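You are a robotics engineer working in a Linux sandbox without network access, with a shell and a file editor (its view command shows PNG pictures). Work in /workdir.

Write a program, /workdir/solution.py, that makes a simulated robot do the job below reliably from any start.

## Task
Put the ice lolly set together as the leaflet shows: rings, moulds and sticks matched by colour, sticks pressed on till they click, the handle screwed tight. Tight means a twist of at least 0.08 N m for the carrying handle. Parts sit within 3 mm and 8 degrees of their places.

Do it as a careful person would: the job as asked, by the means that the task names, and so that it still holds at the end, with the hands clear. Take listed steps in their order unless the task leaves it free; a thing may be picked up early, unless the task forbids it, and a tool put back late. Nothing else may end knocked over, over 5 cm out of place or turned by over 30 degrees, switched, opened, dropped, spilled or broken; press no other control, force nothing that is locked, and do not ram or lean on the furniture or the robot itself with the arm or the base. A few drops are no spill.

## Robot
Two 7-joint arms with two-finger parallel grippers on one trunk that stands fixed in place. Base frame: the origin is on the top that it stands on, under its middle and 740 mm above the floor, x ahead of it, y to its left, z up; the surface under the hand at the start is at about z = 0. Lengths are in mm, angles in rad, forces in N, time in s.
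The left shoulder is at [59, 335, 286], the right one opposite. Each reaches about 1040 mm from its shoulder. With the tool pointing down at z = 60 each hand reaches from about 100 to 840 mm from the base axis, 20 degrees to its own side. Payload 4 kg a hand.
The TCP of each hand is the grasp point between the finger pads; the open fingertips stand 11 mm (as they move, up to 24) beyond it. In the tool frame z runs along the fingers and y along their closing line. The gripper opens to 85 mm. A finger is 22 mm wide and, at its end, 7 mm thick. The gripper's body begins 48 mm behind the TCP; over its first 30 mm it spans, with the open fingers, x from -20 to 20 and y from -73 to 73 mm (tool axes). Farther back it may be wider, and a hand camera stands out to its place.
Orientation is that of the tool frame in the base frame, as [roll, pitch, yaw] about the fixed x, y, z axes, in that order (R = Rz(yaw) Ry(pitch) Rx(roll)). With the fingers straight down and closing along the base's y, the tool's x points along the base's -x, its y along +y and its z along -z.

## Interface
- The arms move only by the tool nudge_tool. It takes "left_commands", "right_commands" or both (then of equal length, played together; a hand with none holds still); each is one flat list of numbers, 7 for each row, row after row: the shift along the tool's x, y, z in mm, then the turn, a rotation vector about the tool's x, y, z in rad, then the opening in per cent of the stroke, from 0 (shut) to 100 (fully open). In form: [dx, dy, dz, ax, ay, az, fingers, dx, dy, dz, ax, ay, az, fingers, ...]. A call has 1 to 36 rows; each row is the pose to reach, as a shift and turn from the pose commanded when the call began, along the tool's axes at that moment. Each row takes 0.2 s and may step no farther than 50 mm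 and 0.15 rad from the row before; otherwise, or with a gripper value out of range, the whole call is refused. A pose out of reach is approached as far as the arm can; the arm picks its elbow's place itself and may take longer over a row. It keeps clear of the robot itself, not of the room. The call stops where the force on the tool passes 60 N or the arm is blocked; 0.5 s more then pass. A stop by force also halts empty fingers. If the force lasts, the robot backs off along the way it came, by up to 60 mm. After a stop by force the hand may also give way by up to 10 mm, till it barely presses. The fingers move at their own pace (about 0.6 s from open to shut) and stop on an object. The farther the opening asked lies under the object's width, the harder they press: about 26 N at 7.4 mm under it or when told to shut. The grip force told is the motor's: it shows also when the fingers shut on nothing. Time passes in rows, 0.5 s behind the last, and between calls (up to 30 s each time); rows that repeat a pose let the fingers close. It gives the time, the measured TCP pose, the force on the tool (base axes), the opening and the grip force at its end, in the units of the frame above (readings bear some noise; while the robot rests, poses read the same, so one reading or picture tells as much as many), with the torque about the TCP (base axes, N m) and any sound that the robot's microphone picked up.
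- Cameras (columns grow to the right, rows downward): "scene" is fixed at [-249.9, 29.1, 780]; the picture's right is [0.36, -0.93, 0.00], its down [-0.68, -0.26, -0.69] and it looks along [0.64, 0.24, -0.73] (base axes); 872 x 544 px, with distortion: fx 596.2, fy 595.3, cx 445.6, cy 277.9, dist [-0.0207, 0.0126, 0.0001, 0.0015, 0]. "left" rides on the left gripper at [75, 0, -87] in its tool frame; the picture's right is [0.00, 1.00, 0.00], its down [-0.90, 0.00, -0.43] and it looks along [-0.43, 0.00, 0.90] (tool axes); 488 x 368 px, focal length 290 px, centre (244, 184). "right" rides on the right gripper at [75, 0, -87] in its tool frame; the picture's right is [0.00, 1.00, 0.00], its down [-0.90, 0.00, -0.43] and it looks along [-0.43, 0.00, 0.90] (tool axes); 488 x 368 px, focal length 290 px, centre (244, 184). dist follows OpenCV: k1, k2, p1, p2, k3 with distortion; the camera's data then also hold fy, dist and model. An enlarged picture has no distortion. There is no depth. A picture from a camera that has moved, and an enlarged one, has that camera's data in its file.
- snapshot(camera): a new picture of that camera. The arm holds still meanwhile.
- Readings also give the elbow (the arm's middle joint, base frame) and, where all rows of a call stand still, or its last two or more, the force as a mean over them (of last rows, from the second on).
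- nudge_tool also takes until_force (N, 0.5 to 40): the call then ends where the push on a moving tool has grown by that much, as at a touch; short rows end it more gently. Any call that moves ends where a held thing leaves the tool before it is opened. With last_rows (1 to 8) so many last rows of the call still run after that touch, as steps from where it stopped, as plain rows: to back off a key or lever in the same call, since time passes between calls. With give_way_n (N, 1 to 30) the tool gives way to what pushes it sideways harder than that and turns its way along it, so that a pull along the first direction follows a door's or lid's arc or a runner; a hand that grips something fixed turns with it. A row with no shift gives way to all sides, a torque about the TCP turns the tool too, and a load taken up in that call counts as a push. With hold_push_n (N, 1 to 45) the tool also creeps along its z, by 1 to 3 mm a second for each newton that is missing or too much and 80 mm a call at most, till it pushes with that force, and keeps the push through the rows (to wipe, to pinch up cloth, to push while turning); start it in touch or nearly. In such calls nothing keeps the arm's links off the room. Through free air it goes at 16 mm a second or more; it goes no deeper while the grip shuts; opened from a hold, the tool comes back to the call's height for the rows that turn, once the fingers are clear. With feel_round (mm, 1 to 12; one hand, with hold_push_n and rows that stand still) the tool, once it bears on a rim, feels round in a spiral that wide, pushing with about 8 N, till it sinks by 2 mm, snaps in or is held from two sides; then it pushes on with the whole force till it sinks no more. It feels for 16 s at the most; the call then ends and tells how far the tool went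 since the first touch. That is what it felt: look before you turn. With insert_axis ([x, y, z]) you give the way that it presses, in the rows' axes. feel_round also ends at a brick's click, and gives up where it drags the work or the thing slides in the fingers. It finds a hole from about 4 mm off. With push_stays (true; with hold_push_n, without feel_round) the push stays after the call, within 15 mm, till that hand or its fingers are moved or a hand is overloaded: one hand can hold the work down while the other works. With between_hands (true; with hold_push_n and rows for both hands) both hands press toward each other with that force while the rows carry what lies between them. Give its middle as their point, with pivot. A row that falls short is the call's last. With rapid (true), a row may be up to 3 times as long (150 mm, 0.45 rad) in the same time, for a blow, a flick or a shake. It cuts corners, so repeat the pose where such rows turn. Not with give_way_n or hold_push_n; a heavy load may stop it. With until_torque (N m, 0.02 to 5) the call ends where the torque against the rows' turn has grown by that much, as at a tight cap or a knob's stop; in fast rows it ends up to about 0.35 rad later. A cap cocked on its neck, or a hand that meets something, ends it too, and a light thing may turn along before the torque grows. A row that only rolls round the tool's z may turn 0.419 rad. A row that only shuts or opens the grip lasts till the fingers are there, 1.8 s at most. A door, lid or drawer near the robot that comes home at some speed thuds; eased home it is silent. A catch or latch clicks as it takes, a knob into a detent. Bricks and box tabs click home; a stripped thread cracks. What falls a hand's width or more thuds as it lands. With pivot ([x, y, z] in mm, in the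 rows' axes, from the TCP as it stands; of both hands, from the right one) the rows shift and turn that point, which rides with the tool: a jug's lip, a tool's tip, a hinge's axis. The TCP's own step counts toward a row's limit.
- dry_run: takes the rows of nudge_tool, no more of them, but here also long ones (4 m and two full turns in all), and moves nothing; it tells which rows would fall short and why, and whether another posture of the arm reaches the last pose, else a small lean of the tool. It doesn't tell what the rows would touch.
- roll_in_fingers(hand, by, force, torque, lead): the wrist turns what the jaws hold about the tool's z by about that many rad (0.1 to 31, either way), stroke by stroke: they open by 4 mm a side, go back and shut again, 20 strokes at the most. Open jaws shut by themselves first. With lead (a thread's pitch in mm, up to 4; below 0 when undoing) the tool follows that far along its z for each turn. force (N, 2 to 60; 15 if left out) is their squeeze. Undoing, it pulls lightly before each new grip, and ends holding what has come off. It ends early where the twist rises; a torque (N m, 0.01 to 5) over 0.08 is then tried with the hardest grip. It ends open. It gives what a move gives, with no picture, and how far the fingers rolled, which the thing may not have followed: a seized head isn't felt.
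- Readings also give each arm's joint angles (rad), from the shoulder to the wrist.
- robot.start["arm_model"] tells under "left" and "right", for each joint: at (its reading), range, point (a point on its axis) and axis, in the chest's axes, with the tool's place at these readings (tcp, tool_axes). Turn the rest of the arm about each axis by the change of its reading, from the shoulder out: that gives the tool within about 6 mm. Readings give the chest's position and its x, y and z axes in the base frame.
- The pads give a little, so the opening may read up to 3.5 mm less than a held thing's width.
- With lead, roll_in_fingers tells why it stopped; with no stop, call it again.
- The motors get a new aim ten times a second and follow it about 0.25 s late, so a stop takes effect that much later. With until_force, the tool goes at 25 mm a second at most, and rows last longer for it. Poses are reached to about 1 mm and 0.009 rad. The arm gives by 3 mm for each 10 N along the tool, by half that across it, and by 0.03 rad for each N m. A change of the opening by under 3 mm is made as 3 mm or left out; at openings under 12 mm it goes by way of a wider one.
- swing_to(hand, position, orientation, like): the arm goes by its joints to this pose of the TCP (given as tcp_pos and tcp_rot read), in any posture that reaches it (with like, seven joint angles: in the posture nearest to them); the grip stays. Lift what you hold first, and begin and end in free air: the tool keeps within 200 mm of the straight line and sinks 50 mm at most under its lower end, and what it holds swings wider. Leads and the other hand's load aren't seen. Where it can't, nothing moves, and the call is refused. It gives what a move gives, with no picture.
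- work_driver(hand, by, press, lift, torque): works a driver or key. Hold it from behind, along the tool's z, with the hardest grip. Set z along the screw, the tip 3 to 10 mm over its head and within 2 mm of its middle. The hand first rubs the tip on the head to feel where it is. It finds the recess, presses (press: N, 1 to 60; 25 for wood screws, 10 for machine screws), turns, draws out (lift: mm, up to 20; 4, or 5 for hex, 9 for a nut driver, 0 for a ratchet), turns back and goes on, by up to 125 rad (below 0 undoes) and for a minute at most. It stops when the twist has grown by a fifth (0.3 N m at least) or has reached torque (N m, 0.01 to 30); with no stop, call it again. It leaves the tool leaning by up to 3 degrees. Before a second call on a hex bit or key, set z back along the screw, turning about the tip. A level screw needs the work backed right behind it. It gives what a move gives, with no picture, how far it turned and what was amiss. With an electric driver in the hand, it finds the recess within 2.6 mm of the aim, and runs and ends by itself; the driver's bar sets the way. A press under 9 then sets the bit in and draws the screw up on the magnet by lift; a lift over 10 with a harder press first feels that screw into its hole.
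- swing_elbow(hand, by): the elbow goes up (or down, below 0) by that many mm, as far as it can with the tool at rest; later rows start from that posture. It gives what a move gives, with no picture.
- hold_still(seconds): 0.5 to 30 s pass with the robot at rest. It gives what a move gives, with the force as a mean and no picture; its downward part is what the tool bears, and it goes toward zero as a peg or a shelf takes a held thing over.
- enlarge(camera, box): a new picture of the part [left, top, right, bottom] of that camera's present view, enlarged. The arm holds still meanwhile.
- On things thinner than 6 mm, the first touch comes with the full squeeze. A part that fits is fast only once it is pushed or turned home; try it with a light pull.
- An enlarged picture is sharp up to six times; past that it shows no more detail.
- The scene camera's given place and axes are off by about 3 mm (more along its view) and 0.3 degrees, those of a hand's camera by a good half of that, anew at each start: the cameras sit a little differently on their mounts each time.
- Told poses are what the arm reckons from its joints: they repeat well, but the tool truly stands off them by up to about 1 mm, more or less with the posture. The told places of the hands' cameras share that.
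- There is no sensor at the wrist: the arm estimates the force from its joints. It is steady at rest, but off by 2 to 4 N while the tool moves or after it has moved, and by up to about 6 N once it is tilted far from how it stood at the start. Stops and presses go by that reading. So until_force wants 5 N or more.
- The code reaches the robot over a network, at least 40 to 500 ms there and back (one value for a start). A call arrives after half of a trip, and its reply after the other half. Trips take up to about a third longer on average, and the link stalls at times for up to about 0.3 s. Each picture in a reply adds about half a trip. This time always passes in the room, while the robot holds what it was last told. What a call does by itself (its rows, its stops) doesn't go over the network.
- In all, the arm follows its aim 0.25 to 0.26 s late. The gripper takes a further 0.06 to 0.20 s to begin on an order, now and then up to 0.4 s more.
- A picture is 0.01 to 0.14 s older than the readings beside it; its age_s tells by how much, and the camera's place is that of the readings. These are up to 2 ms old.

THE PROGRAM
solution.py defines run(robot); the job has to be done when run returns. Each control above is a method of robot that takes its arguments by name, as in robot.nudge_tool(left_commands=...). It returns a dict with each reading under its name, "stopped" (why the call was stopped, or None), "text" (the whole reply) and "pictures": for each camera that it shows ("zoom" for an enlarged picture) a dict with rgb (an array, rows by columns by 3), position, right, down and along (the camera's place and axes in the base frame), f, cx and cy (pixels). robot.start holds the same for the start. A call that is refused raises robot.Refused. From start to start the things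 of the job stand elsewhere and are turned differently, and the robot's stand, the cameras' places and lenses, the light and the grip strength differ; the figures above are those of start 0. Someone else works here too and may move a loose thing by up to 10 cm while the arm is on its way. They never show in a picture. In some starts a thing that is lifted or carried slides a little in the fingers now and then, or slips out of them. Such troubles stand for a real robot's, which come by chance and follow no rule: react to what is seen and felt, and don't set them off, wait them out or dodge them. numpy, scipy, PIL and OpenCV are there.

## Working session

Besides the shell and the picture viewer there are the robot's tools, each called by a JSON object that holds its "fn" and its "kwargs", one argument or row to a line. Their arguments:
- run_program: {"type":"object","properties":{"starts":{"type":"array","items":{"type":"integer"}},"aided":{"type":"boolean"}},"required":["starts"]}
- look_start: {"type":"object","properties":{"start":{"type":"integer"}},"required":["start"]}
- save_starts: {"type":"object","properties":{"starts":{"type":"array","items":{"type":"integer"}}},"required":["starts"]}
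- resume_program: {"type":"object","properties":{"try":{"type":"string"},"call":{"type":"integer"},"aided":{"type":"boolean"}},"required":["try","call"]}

Start 0 reads:
t: 0.0
left_tcp_pos: [481.4, 563.6, 242.6]
left_tcp_rot: [-3.142, 0.0, 3.142]
left_contact_force: [0.0, 0.0, 0.0]
left_moment: [0.0, 0.0, 0.0]
left_grip_width: 85.3
left_grasp_force: 0.1
left_joint angles: [-0.175, 0.487, 0.524, 1.482, -0.25, 1.239, -2.412]
left_elbow: [255.9, 371.0, 655.9]
right_tcp_pos: [372.9, 50.0, 262.4]
right_tcp_rot: [3.142, 0.0, 3.14]
right_contact_force: [0.0, 0.0, 0.0]
right_moment: [0.0, 0.0, 0.0]
right_grip_width: 85.3
right_grasp_force: 0.0
right_joint angles: [0.899, 0.469, 0.031, 1.388, -0.014, 1.285, 2.274]
right_elbow: [183.0, -184.0, 661.1]
chest position: [-0.1, 0.2, 285.8]
chest axes: [[1.0, -0.0002, 0.0], [0.0002, 1.0, 0.0], [0.0, 0.0, 1.0]]
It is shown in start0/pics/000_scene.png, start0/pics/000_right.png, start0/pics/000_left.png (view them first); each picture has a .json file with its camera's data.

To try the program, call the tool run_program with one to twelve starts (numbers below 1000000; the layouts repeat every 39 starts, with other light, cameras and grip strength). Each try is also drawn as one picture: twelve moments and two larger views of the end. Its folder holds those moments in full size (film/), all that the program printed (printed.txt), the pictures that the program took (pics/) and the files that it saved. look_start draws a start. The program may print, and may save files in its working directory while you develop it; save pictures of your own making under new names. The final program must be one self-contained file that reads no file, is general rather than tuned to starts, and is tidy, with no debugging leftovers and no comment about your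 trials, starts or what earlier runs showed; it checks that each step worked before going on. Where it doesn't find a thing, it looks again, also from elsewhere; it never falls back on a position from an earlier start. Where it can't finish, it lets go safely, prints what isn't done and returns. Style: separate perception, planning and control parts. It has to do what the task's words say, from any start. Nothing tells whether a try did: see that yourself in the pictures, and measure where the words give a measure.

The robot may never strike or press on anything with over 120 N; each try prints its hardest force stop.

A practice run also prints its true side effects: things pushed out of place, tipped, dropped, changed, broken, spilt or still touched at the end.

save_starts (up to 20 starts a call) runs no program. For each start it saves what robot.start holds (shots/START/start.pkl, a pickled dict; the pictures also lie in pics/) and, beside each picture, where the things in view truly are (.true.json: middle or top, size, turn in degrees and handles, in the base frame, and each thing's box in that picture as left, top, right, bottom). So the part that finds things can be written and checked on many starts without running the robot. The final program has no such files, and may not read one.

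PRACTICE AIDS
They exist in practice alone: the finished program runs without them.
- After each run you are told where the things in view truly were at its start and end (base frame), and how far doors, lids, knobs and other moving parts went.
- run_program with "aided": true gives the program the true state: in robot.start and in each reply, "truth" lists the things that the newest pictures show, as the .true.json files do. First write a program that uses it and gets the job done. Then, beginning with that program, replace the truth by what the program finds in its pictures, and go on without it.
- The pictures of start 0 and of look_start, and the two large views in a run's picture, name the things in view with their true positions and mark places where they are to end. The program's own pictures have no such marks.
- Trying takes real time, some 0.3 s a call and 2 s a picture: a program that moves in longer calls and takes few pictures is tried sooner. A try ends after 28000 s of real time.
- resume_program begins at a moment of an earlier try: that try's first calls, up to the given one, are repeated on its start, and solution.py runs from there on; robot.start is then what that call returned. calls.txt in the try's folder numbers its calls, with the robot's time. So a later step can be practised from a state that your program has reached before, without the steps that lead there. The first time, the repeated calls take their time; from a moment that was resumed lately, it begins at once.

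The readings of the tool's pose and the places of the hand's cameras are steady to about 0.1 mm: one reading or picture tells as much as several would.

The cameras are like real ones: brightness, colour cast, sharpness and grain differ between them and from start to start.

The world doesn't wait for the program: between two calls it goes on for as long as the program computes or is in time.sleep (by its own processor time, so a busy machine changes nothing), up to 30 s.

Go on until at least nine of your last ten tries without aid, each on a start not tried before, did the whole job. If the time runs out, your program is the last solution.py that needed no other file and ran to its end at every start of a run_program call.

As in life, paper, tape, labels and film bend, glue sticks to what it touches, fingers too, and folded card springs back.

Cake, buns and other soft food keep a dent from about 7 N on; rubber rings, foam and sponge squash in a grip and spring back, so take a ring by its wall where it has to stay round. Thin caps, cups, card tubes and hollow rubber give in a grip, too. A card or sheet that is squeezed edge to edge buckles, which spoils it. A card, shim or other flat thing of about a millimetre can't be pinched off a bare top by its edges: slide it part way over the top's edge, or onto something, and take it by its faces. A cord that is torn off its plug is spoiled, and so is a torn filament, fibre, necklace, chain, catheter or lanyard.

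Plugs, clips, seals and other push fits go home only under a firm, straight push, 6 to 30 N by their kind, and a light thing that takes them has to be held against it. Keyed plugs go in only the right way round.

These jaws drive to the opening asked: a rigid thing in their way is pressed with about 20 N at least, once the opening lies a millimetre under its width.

```bash
cd /workdir; ls -laR . | head -50; cat start0/pics/*.json; nproc; python3 -c "import cv2, scipy, numpy; print(cv2.__version__, scipy.__version__, numpy.__version__)"
```

```text
.:
total 16
drwxr-xr-x  4 agent agent 4096 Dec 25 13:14 .
drwxr-xr-x 22 root  root  4096 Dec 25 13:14 ..
drwxr-xr-x  2 agent agent 4096 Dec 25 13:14 pics
drwxr-xr-x  3 agent agent 4096 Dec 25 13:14 start0

./pics:
total 8
drwxr-xr-x 2 agent agent 4096 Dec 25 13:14 .
drwxr-xr-x 4 agent agent 4096 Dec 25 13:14 ..

./start0:
total 12
drwxr-xr-x 3 agent agent 4096 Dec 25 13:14 .
drwxr-xr-x 4 agent agent 4096 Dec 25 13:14 ..
drwxr-xr-x 2 agent agent 4096 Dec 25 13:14 pics

./start0/pics:
total 1300
drwxr-xr-x 2 agent agent   4096 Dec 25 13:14 .
drwxr-xr-x 3 agent agent   4096 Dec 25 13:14 ..
-rw-r--r-- 1 agent agent    191 Jan  1  1970 000_left.json
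-rw-r--r-- 1 agent agent 282631 Jan  1  1970 000_left.png
-rw-r--r-- 1 agent agent    188 Jan  1  1970 000_right.json
-rw-r--r-- 1 agent agent 258949 Jan  1  1970 000_right.png
-rw-r--r-- 1 agent agent    272 Jan  1  1970 000_scene.json
-rw-r--r-- 1 agent agent 759170 Jan  1  1970 000_scene.png
{"position": [406.4, 562.9, 330.5], "right": [0.001, 1.0, 0.0002], "down": [0.9034, -0.001, 0.4289], "along": [0.4289, -0.0003, -0.9034], "f": 290.0, "cx": 244.0, "cy": 184.0, "age_s": 0.089}{"position": [298.3, 49.1, 350.5], "right": [0.0011, 1.0, -0.0], "down": [0.9034, -0.001, 0.4287], "along": [0.4287, -0.0005, -0.9034], "f": 290.0, "cx": 244.0, "cy": 184.0, "age_s": 0.12}{"position": [-249.9, 29.1, 780.0], "right": [0.3551, -0.9348, 0.0], "down": [-0.679, -0.2579, -0.6874], "along": [0.6426, 0.2441, -0.7263], "f": 596.2, "cx": 445.6, "cy": 277.9, "fy": 595.3, "dist": [-0.0207, 0.0126, 0.0001, 0.0015, 0], "model": "radial", "age_s": 0.115}2
4.12.0 1.16.1 2.3.5
```

View /workdir/start0/pics/000_scene.png

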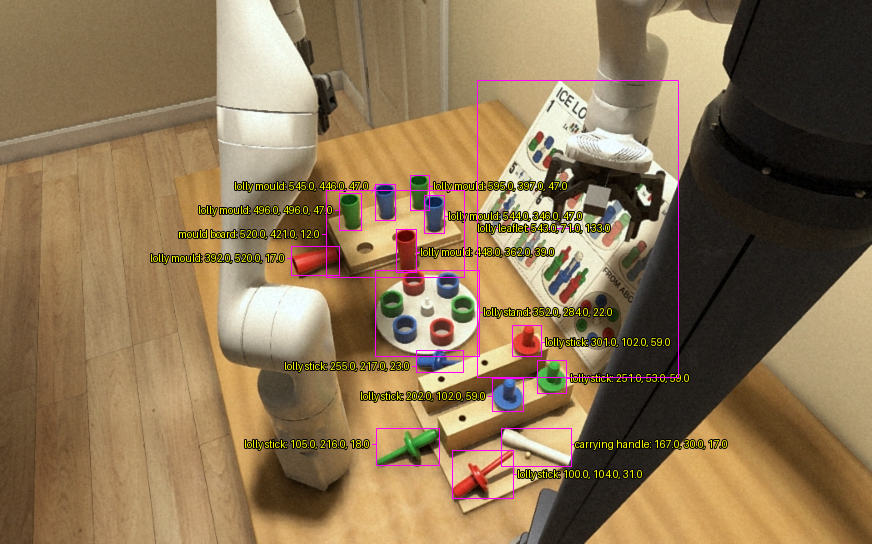

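View /workdir/start0/pics/000_right.png

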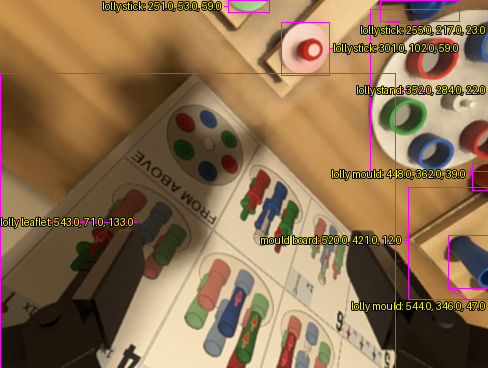

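View /workdir/start0/pics/000_left.png

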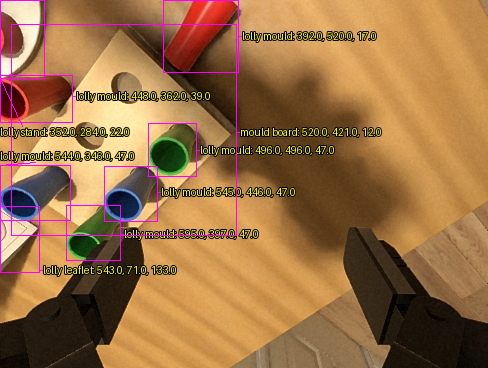

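{"fn": "save_starts", "kwargs": {
  "starts": [0,1,2,3,4,5,6,7,8,9,10,11,12,13,14,15,16,17,18,19]
}}

```text
shots/0: start.pkl, pics/000_scene.true.json, pics/000_right.true.json, pics/000_left.true.json
shots/1: start.pkl, pics/000_scene.true.json, pics/000_right.true.json, pics/000_left.true.json
shots/2: start.pkl, pics/000_scene.true.json, pics/000_right.true.json, pics/000_left.true.json
shots/3: start.pkl, pics/000_scene.true.json, pics/000_right.true.json, pics/000_left.true.json
shots/4: start.pkl, pics/000_scene.true.json, pics/000_right.true.json, pics/000_left.true.json
shots/5: start.pkl, pics/000_scene.true.json, pics/000_right.true.json, pics/000_left.true.json
shots/6: start.pkl, pics/000_scene.true.json, pics/000_right.true.json, pics/000_left.true.json
shots/7: start.pkl, pics/000_scene.true.json, pics/000_right.true.json, pics/000_left.true.json
shots/8: start.pkl, pics/000_scene.true.json, pics/000_right.true.json, pics/000_left.true.json
shots/9: start.pkl, pics/000_scene.true.json, pics/000_right.true.json, pics/000_left.true.json
shots/10: start.pkl, pics/000_scene.true.json, pics/000_right.true.json, pics/000_left.true.json
shots/11: start.pkl, pics/000_scene.true.json, pics/000_right.true.json, pics/000_left.true.json
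shots/12: start.pkl, pics/000_scene.true.json, pics/000_right.true.json, pics/000_left.true.json
shots/13: start.pkl, pics/000_scene.true.json, pics/000_right.true.json, pics/000_left.true.json
shots/14: start.pkl, pics/000_scene.true.json, pics/000_right.true.json, pics/000_left.true.json
shots/15: start.pkl, pics/000_scene.true.json, pics/000_right.true.json, pics/000_left.true.json
shots/16: start.pkl, pics/000_scene.true.json, pics/000_right.true.json, pics/000_left.true.json
shots/17: start.pkl, pics/000_scene.true.json, pics/000_right.true.json, pics/000_left.true.json
shots/18: start.pkl, pics/000_scene.true.json, pics/000_right.true.json, pics/000_left.true.json
shots/19: start.pkl, pics/000_scene.true.json, pics/000_right.true.json, pics/000_left.true.json
```

{"fn": "look_start", "kwargs": {
  "start": 1
}}

```text
t: 0.0
left_tcp_pos: [360.7, 506.5, 331.4]
left_tcp_rot: [3.142, 0.0, 3.14]
left_contact_force: [0.0, 0.0, 0.0]
left_moment: [0.0, 0.0, 0.0]
left_grip_width: 85.2
left_grasp_force: 0.1
left_joint angles: [-0.047, 0.094, 0.545, 1.693, -0.049, 1.368, -2.541]
left_elbow: [103.1, 337.8, 704.1]
right_tcp_pos: [375.9, 15.5, 307.3]
right_tcp_rot: [3.141, 0.0, -3.141]
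right_contact_force: [0.0, 0.0, 0.0]
right_moment: [0.0, 0.0, 0.0]
right_grip_width: 85.2
right_grasp_force: 0.1
right_joint angles: [0.827, 0.387, 0.002, 1.37, 0.0, 1.384, 2.314]
right_elbow: [172.0, -215.9, 675.2]
chest position: [-0.1, 0.0, 285.8]
chest axes: [[1.0, -0.0002, 0.0], [0.0002, 1.0, 0.0], [0.0, 0.0, 1.0]]
pictures: runs/002_start1/pics/000_scene.png, runs/002_start1/pics/000_right.png, runs/002_start1/pics/000_left.png
```

{"fn": "save_starts", "kwargs": {
  "starts": [20,21,22,23,24,25,26,27,28,29,30,31,32,33,34,35,36,37,38]
}}

```text
shots/20: start.pkl, pics/000_scene.true.json, pics/000_right.true.json, pics/000_left.true.json
shots/21: start.pkl, pics/000_scene.true.json, pics/000_right.true.json, pics/000_left.true.json
shots/22: start.pkl, pics/000_scene.true.json, pics/000_right.true.json, pics/000_left.true.json
shots/23: start.pkl, pics/000_scene.true.json, pics/000_right.true.json, pics/000_left.true.json
shots/24: start.pkl, pics/000_scene.true.json, pics/000_right.true.json, pics/000_left.true.json
shots/25: start.pkl, pics/000_scene.true.json, pics/000_right.true.json, pics/000_left.true.json
shots/26: start.pkl, pics/000_scene.true.json, pics/000_right.true.json, pics/000_left.true.json
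shots/27: start.pkl, pics/000_scene.true.json, pics/000_right.true.json, pics/000_left.true.json
shots/28: start.pkl, pics/000_scene.true.json, pics/000_right.true.json, pics/000_left.true.json
shots/29: start.pkl, pics/000_scene.true.json, pics/000_right.true.json, pics/000_left.true.json
shots/30: start.pkl, pics/000_scene.true.json, pics/000_right.true.json, pics/000_left.true.json
shots/31: start.pkl, pics/000_scene.true.json, pics/000_right.true.json, pics/000_left.true.json
shots/32: start.pkl, pics/000_scene.true.json, pics/000_right.true.json, pics/000_left.true.json
shots/33: start.pkl, pics/000_scene.true.json, pics/000_right.true.json, pics/000_left.true.json
shots/34: start.pkl, pics/000_scene.true.json, pics/000_right.true.json, pics/000_left.true.json
shots/35: start.pkl, pics/000_scene.true.json, pics/000_right.true.json, pics/000_left.true.json
shots/36: start.pkl, pics/000_scene.true.json, pics/000_right.true.json, pics/000_left.true.json
shots/37: start.pkl, pics/000_scene.true.json, pics/000_right.true.json, pics/000_left.true.json
shots/38: start.pkl, pics/000_scene.true.json, pics/000_right.true.json, pics/000_left.true.json
```

```bash
cd /workdir; ls shots/0 shots/0/pics; cat shots/0/pics/000_scene.true.json; echo; python3 -c "
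import pickle
d=pickle.load(open('shots/0/start.pkl','rb'))
for k,v in d.items():
    if k=='pictures':
        for c,p in v.items(): print(c,{a:(b if a!='rgb' else b.shape) for a,b in p.items()})
    else: print(k,v)
"
```

```text
shots/0:
pics
start.pkl

shots/0/pics:
000_left.json
000_left.png
000_left.true.json
000_right.json
000_right.png
000_right.true.json
000_scene.json
000_scene.png
000_scene.true.json
{"time_s": 0.0, "things": [{"name": "lolly stand", "centre": [352.0, 284.0, 22.0], "size": [176.0, 176.0, 44.0], "yaw": -135.0, "tilt": 0, "foot_top_z": [0.0, 44.0], "box": [375, 270, 479, 356]}, {"name": "lolly mould", "centre": [448.0, 362.0, 39.0], "size": [36.0, 36.0, 78.0], "yaw": -19.0, "tilt": 0, "foot_top_z": [0.0, 78.0], "box": [396, 229, 416, 272]}, {"name": "lolly mould", "centre": [496.0, 496.0, 47.0], "size": [36.0, 36.0, 78.0], "yaw": -135.0, "tilt": 0, "foot_top_z": [8.0, 86.0], "box": [339, 193, 361, 230]}, {"name": "lolly mould", "centre": [544.0, 346.0, 47.0], "size": [36.0, 36.0, 78.0], "yaw": -135.0, "tilt": 0, "foot_top_z": [8.0, 86.0], "box": [424, 195, 444, 233]}, {"name": "lolly mould", "centre": [392.0, 520.0, 17.0], "size": [36.0, 36.0, 78.0], "yaw": -144.0, "tilt": 87, "foot_top_z": [-7.0, 41.0], "box": [291, 246, 339, 275]}, {"name": "lolly mould", "centre": [595.0, 397.0, 47.0], "size": [36.0, 36.0, 78.0], "yaw": -135.0, "tilt": 0, "foot_top_z": [8.0, 86.0], "box": [410, 175, 429, 210]}, {"name": "lolly mould", "centre": [545.0, 446.0, 47.0], "size": [36.0, 36.0, 78.0], "yaw": -135.0, "tilt": 0, "foot_top_z": [8.0, 86.0], "box": [375, 184, 395, 220]}, {"name": "lolly stick", "centre": [100.0, 104.0, 31.0], "size": [42.0, 42.0, 95.0], "yaw": -140.0, "tilt": 111, "foot_top_z": [-12.0, 74.0], "box": [452, 450, 513, 498]}, {"name": "lolly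 stick", "centre": [251.0, 53.0, 59.0], "size": [42.0, 42.0, 95.0], "yaw": -135.0, "tilt": 0, "foot_top_z": [11.0, 106.0], "box": [537, 360, 566, 393]}, {"name": "lolly stick", "centre": [255.0, 217.0, 23.0], "size": [42.0, 42.0, 95.0], "yaw": 16.0, "tilt": 111, "foot_top_z": [-21.0, 66.0], "box": [416, 350, 463, 372]}, {"name": "lolly stick", "centre": [301.0, 102.0, 59.0], "size": [42.0, 42.0, 95.0], "yaw": -135.0, "tilt": 0, "foot_top_z": [11.0, 106.0], "box": [512, 325, 541, 356]}, {"name": "lolly stick", "centre": [105.0, 216.0, 18.0], "size": [42.0, 42.0, 95.0], "yaw": -149.0, "tilt": 73, "foot_top_z": [-24.0, 60.0], "box": [376, 428, 439, 465]}, {"name": "lolly stick", "centre": [202.0, 102.0, 59.0], "size": [42.0, 42.0, 95.0], "yaw": -135.0, "tilt": 0, "foot_top_z": [11.0, 106.0], "box": [492, 378, 523, 411]}, {"name": "carrying handle", "centre": [167.0, 30.0, 17.0], "size": [32.0, 32.0, 132.0], "yaw": -179.0, "tilt": 91, "foot_top_z": [-3.0, 37.0], "box": [501, 428, 571, 466]}, {"name": "lolly leaflet", "centre": [543.0, 71.0, 133.0], "size": [420.0, 193.0, 265.0], "yaw": -136.0, "tilt": 0, "foot_top_z": [0.0, 265.0], "box": [477, 80, 678, 377]}, {"name": "mould board", "centre": [520.0, 421.0, 12.0], "size": [150.0, 230.0, 24.0], "yaw": -135.0, "tilt": 0, "foot_top_z": [0.0, 24.0], "box": [326, 190, 464, 277]}]}
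stopped None
text t: 0.0
left_tcp_pos: [481.4, 563.6, 242.6]
left_tcp_rot: [-3.142, 0.0, 3.142]
left_contact_force: [0.0, 0.0, 0.0]
left_moment: [0.0, 0.0, 0.0]
left_grip_width: 85.3
left_grasp_force: 0.1
left_joint angles: [-0.175, 0.487, 0.524, 1.482, -0.25, 1.239, -2.412]
left_elbow: [255.9, 371.0, 655.9]
right_tcp_pos: [372.9, 50.0, 262.4]
right_tcp_rot: [3.142, 0.0, 3.14]
right_contact_force: [0.0, 0.0, 0.0]
right_moment: [0.0, 0.0, 0.0]
right_grip_width: 85.3
right_grasp_force: 0.0
right_joint angles: [0.899, 0.469, 0.031, 1.388, -0.014, 1.285, 2.274]
right_elbow: [183.0, -184.0, 661.1]
chest position: [-0.1, 0.2, 285.8]
chest axes: [[1.0, -0.0002, 0.0], [0.0002, 1.0, 0.0], [0.0, 0.0, 1.0]]
t 0.0
left_tcp_pos [481.4, 563.6, 242.6]
left_tcp_rot [-3.142, 0.0, 3.142]
left_contact_force [0.0, 0.0, 0.0]
left_moment [0.0, 0.0, 0.0]
left_grip_width 85.3
left_grasp_force 0.1
left_joint angles [-0.175, 0.487, 0.524, 1.482, -0.25, 1.239, -2.412]
left_elbow [255.9, 371.0, 655.9]
right_tcp_pos [372.9, 50.0, 262.4]
right_tcp_rot [3.142, 0.0, 3.14]
right_contact_force [0.0, 0.0, 0.0]
right_moment [0.0, 0.0, 0.0]
right_grip_width 85.3
right_grasp_force 0.0
right_joint angles [0.899, 0.469, 0.031, 1.388, -0.014, 1.285, 2.274]
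right_elbow [183.0, -184.0, 661.1]
chest position [-0.1, 0.2, 285.8]
chest axes [[1.0, -0.0002, 0.0], [0.0002, 1.0, 0.0], [0.0, 0.0, 1.0]]
scene {'position': array([-249.9,   29.1,  780. ]), 'right': array([ 0.3551, -0.9348,  0.    ]), 'down': array([-0.679 , -0.2579, -0.6874]), 'along': array([ 0.6426,  0.2441, -0.7263]), 'f': 596.2, 'cx': 445.6, 'cy': 277.9, 'fy': 595.3, 'dist': array([-0.0207,  0.0126,  0.0001,  0.0015,  0.    ]), 'model': 'radial', 'age_s': 0.115, 'rgb': (544, 872, 3)}
right {'position': array([298.3,  49.1, 350.5]), 'right': array([ 0.0011,  1.    , -0.    ]), 'down': array([ 0.9034, -0.001 ,  0.4287]), 'along': array([ 4.287e-01, -5.000e-04, -9.034e-01]), 'f': 290.0, 'cx': 244.0, 'cy': 184.0, 'age_s': 0.12, 'rgb': (368, 488, 3)}
left {'position': array([406.4, 562.9, 330.5]), 'right': array([1.e-03, 1.e+00, 2.e-04]), 'down': array([ 0.9034, -0.001 ,  0.4289]), 'along': array([ 4.289e-01, -3.000e-04, -9.034e-01]), 'f': 290.0, 'cx': 244.0, 'cy': 184.0, 'age_s': 0.089, 'rgb': (368, 488, 3)}
arm_model {'left': {'at': [-0.17401, 0.48712, 0.52412, 1.48248, -0.25011, 1.23866, -2.41187], 'range': [[-3.05433, 3.05433], [-2.19911, 2.19911], [-3.05433, 3.05433], [0.03491, 2.53073], [-3.05433, 3.05433], [-2.04204, 2.04204], [-3.05433, 3.05433]], 'point': [[60.0, 330.0, -128.3], [59.1, 335.3, 0.0], [155.0, 358.6, 185.9], [255.7, 370.7, 370.4], [406.3, 497.1, 301.0], [481.1, 563.8, 266.5], [481.2, 563.7, 99.0]], 'axis': [[0.0, 0.0, -1.0], [-0.1732, 0.9849, 0.0], [0.461, 0.0811, 0.8837], [-0.5855, 0.7761, 0.2343], [0.7049, 0.6302, -0.3257], [-0.6664, 0.7456, 0.0003], [0.0001, 0.0004, -1.0]], 'slides': [False, False, False, False, False, False, False], 'tcp': [481.2, 563.8, -43.0], 'tool_axes': [[-1.0, 0.0002, -0.0001], [0.0002, 1.0, 0.0004], [0.0001, 0.0004, -1.0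]]}, 'right': {'at': [0.89832, 0.47002, 0.03054, 1.38771, -0.01466, 1.28386, 2.27399], 'range': [[-3.05433, 3.05433], [-2.19911, 2.19911], [-3.05433, 3.05433], [0.03491, 2.53073], [-3.05433, 3.05433], [-2.04204, 2.04204], [-3.05433, 3.05433]], 'point': [[60.0, -330.0, -128.3], [64.2, -333.3, 0.0], [128.5, -262.8, 187.6], [183.0, -184.2, 375.1], [307.5, -27.6, 316.1], [373.1, 49.9, 286.1], [373.0, 50.1, 118.6]], 'axis': [[0.0, 0.0, 1.0], [-0.7823, 0.623, 0.0], [-0.2821, -0.3542, -0.8916], [-0.7649, 0.644, -0.0138], [-0.6207, -0.7312, 0.2828], [-0.7623, 0.6472, 0.0003], [0.0001, -0.0003, 1.0]], 'slides': [False, False, False, False, False, False, False], 'tcp': [373.0, 50.1, -23.4], 'tool_axes': [[-1.0, 0.0007, 0.0001], [0.0007, 1.0, 0.0003], [-0.0001, 0.0003, -1.0]]}}
```

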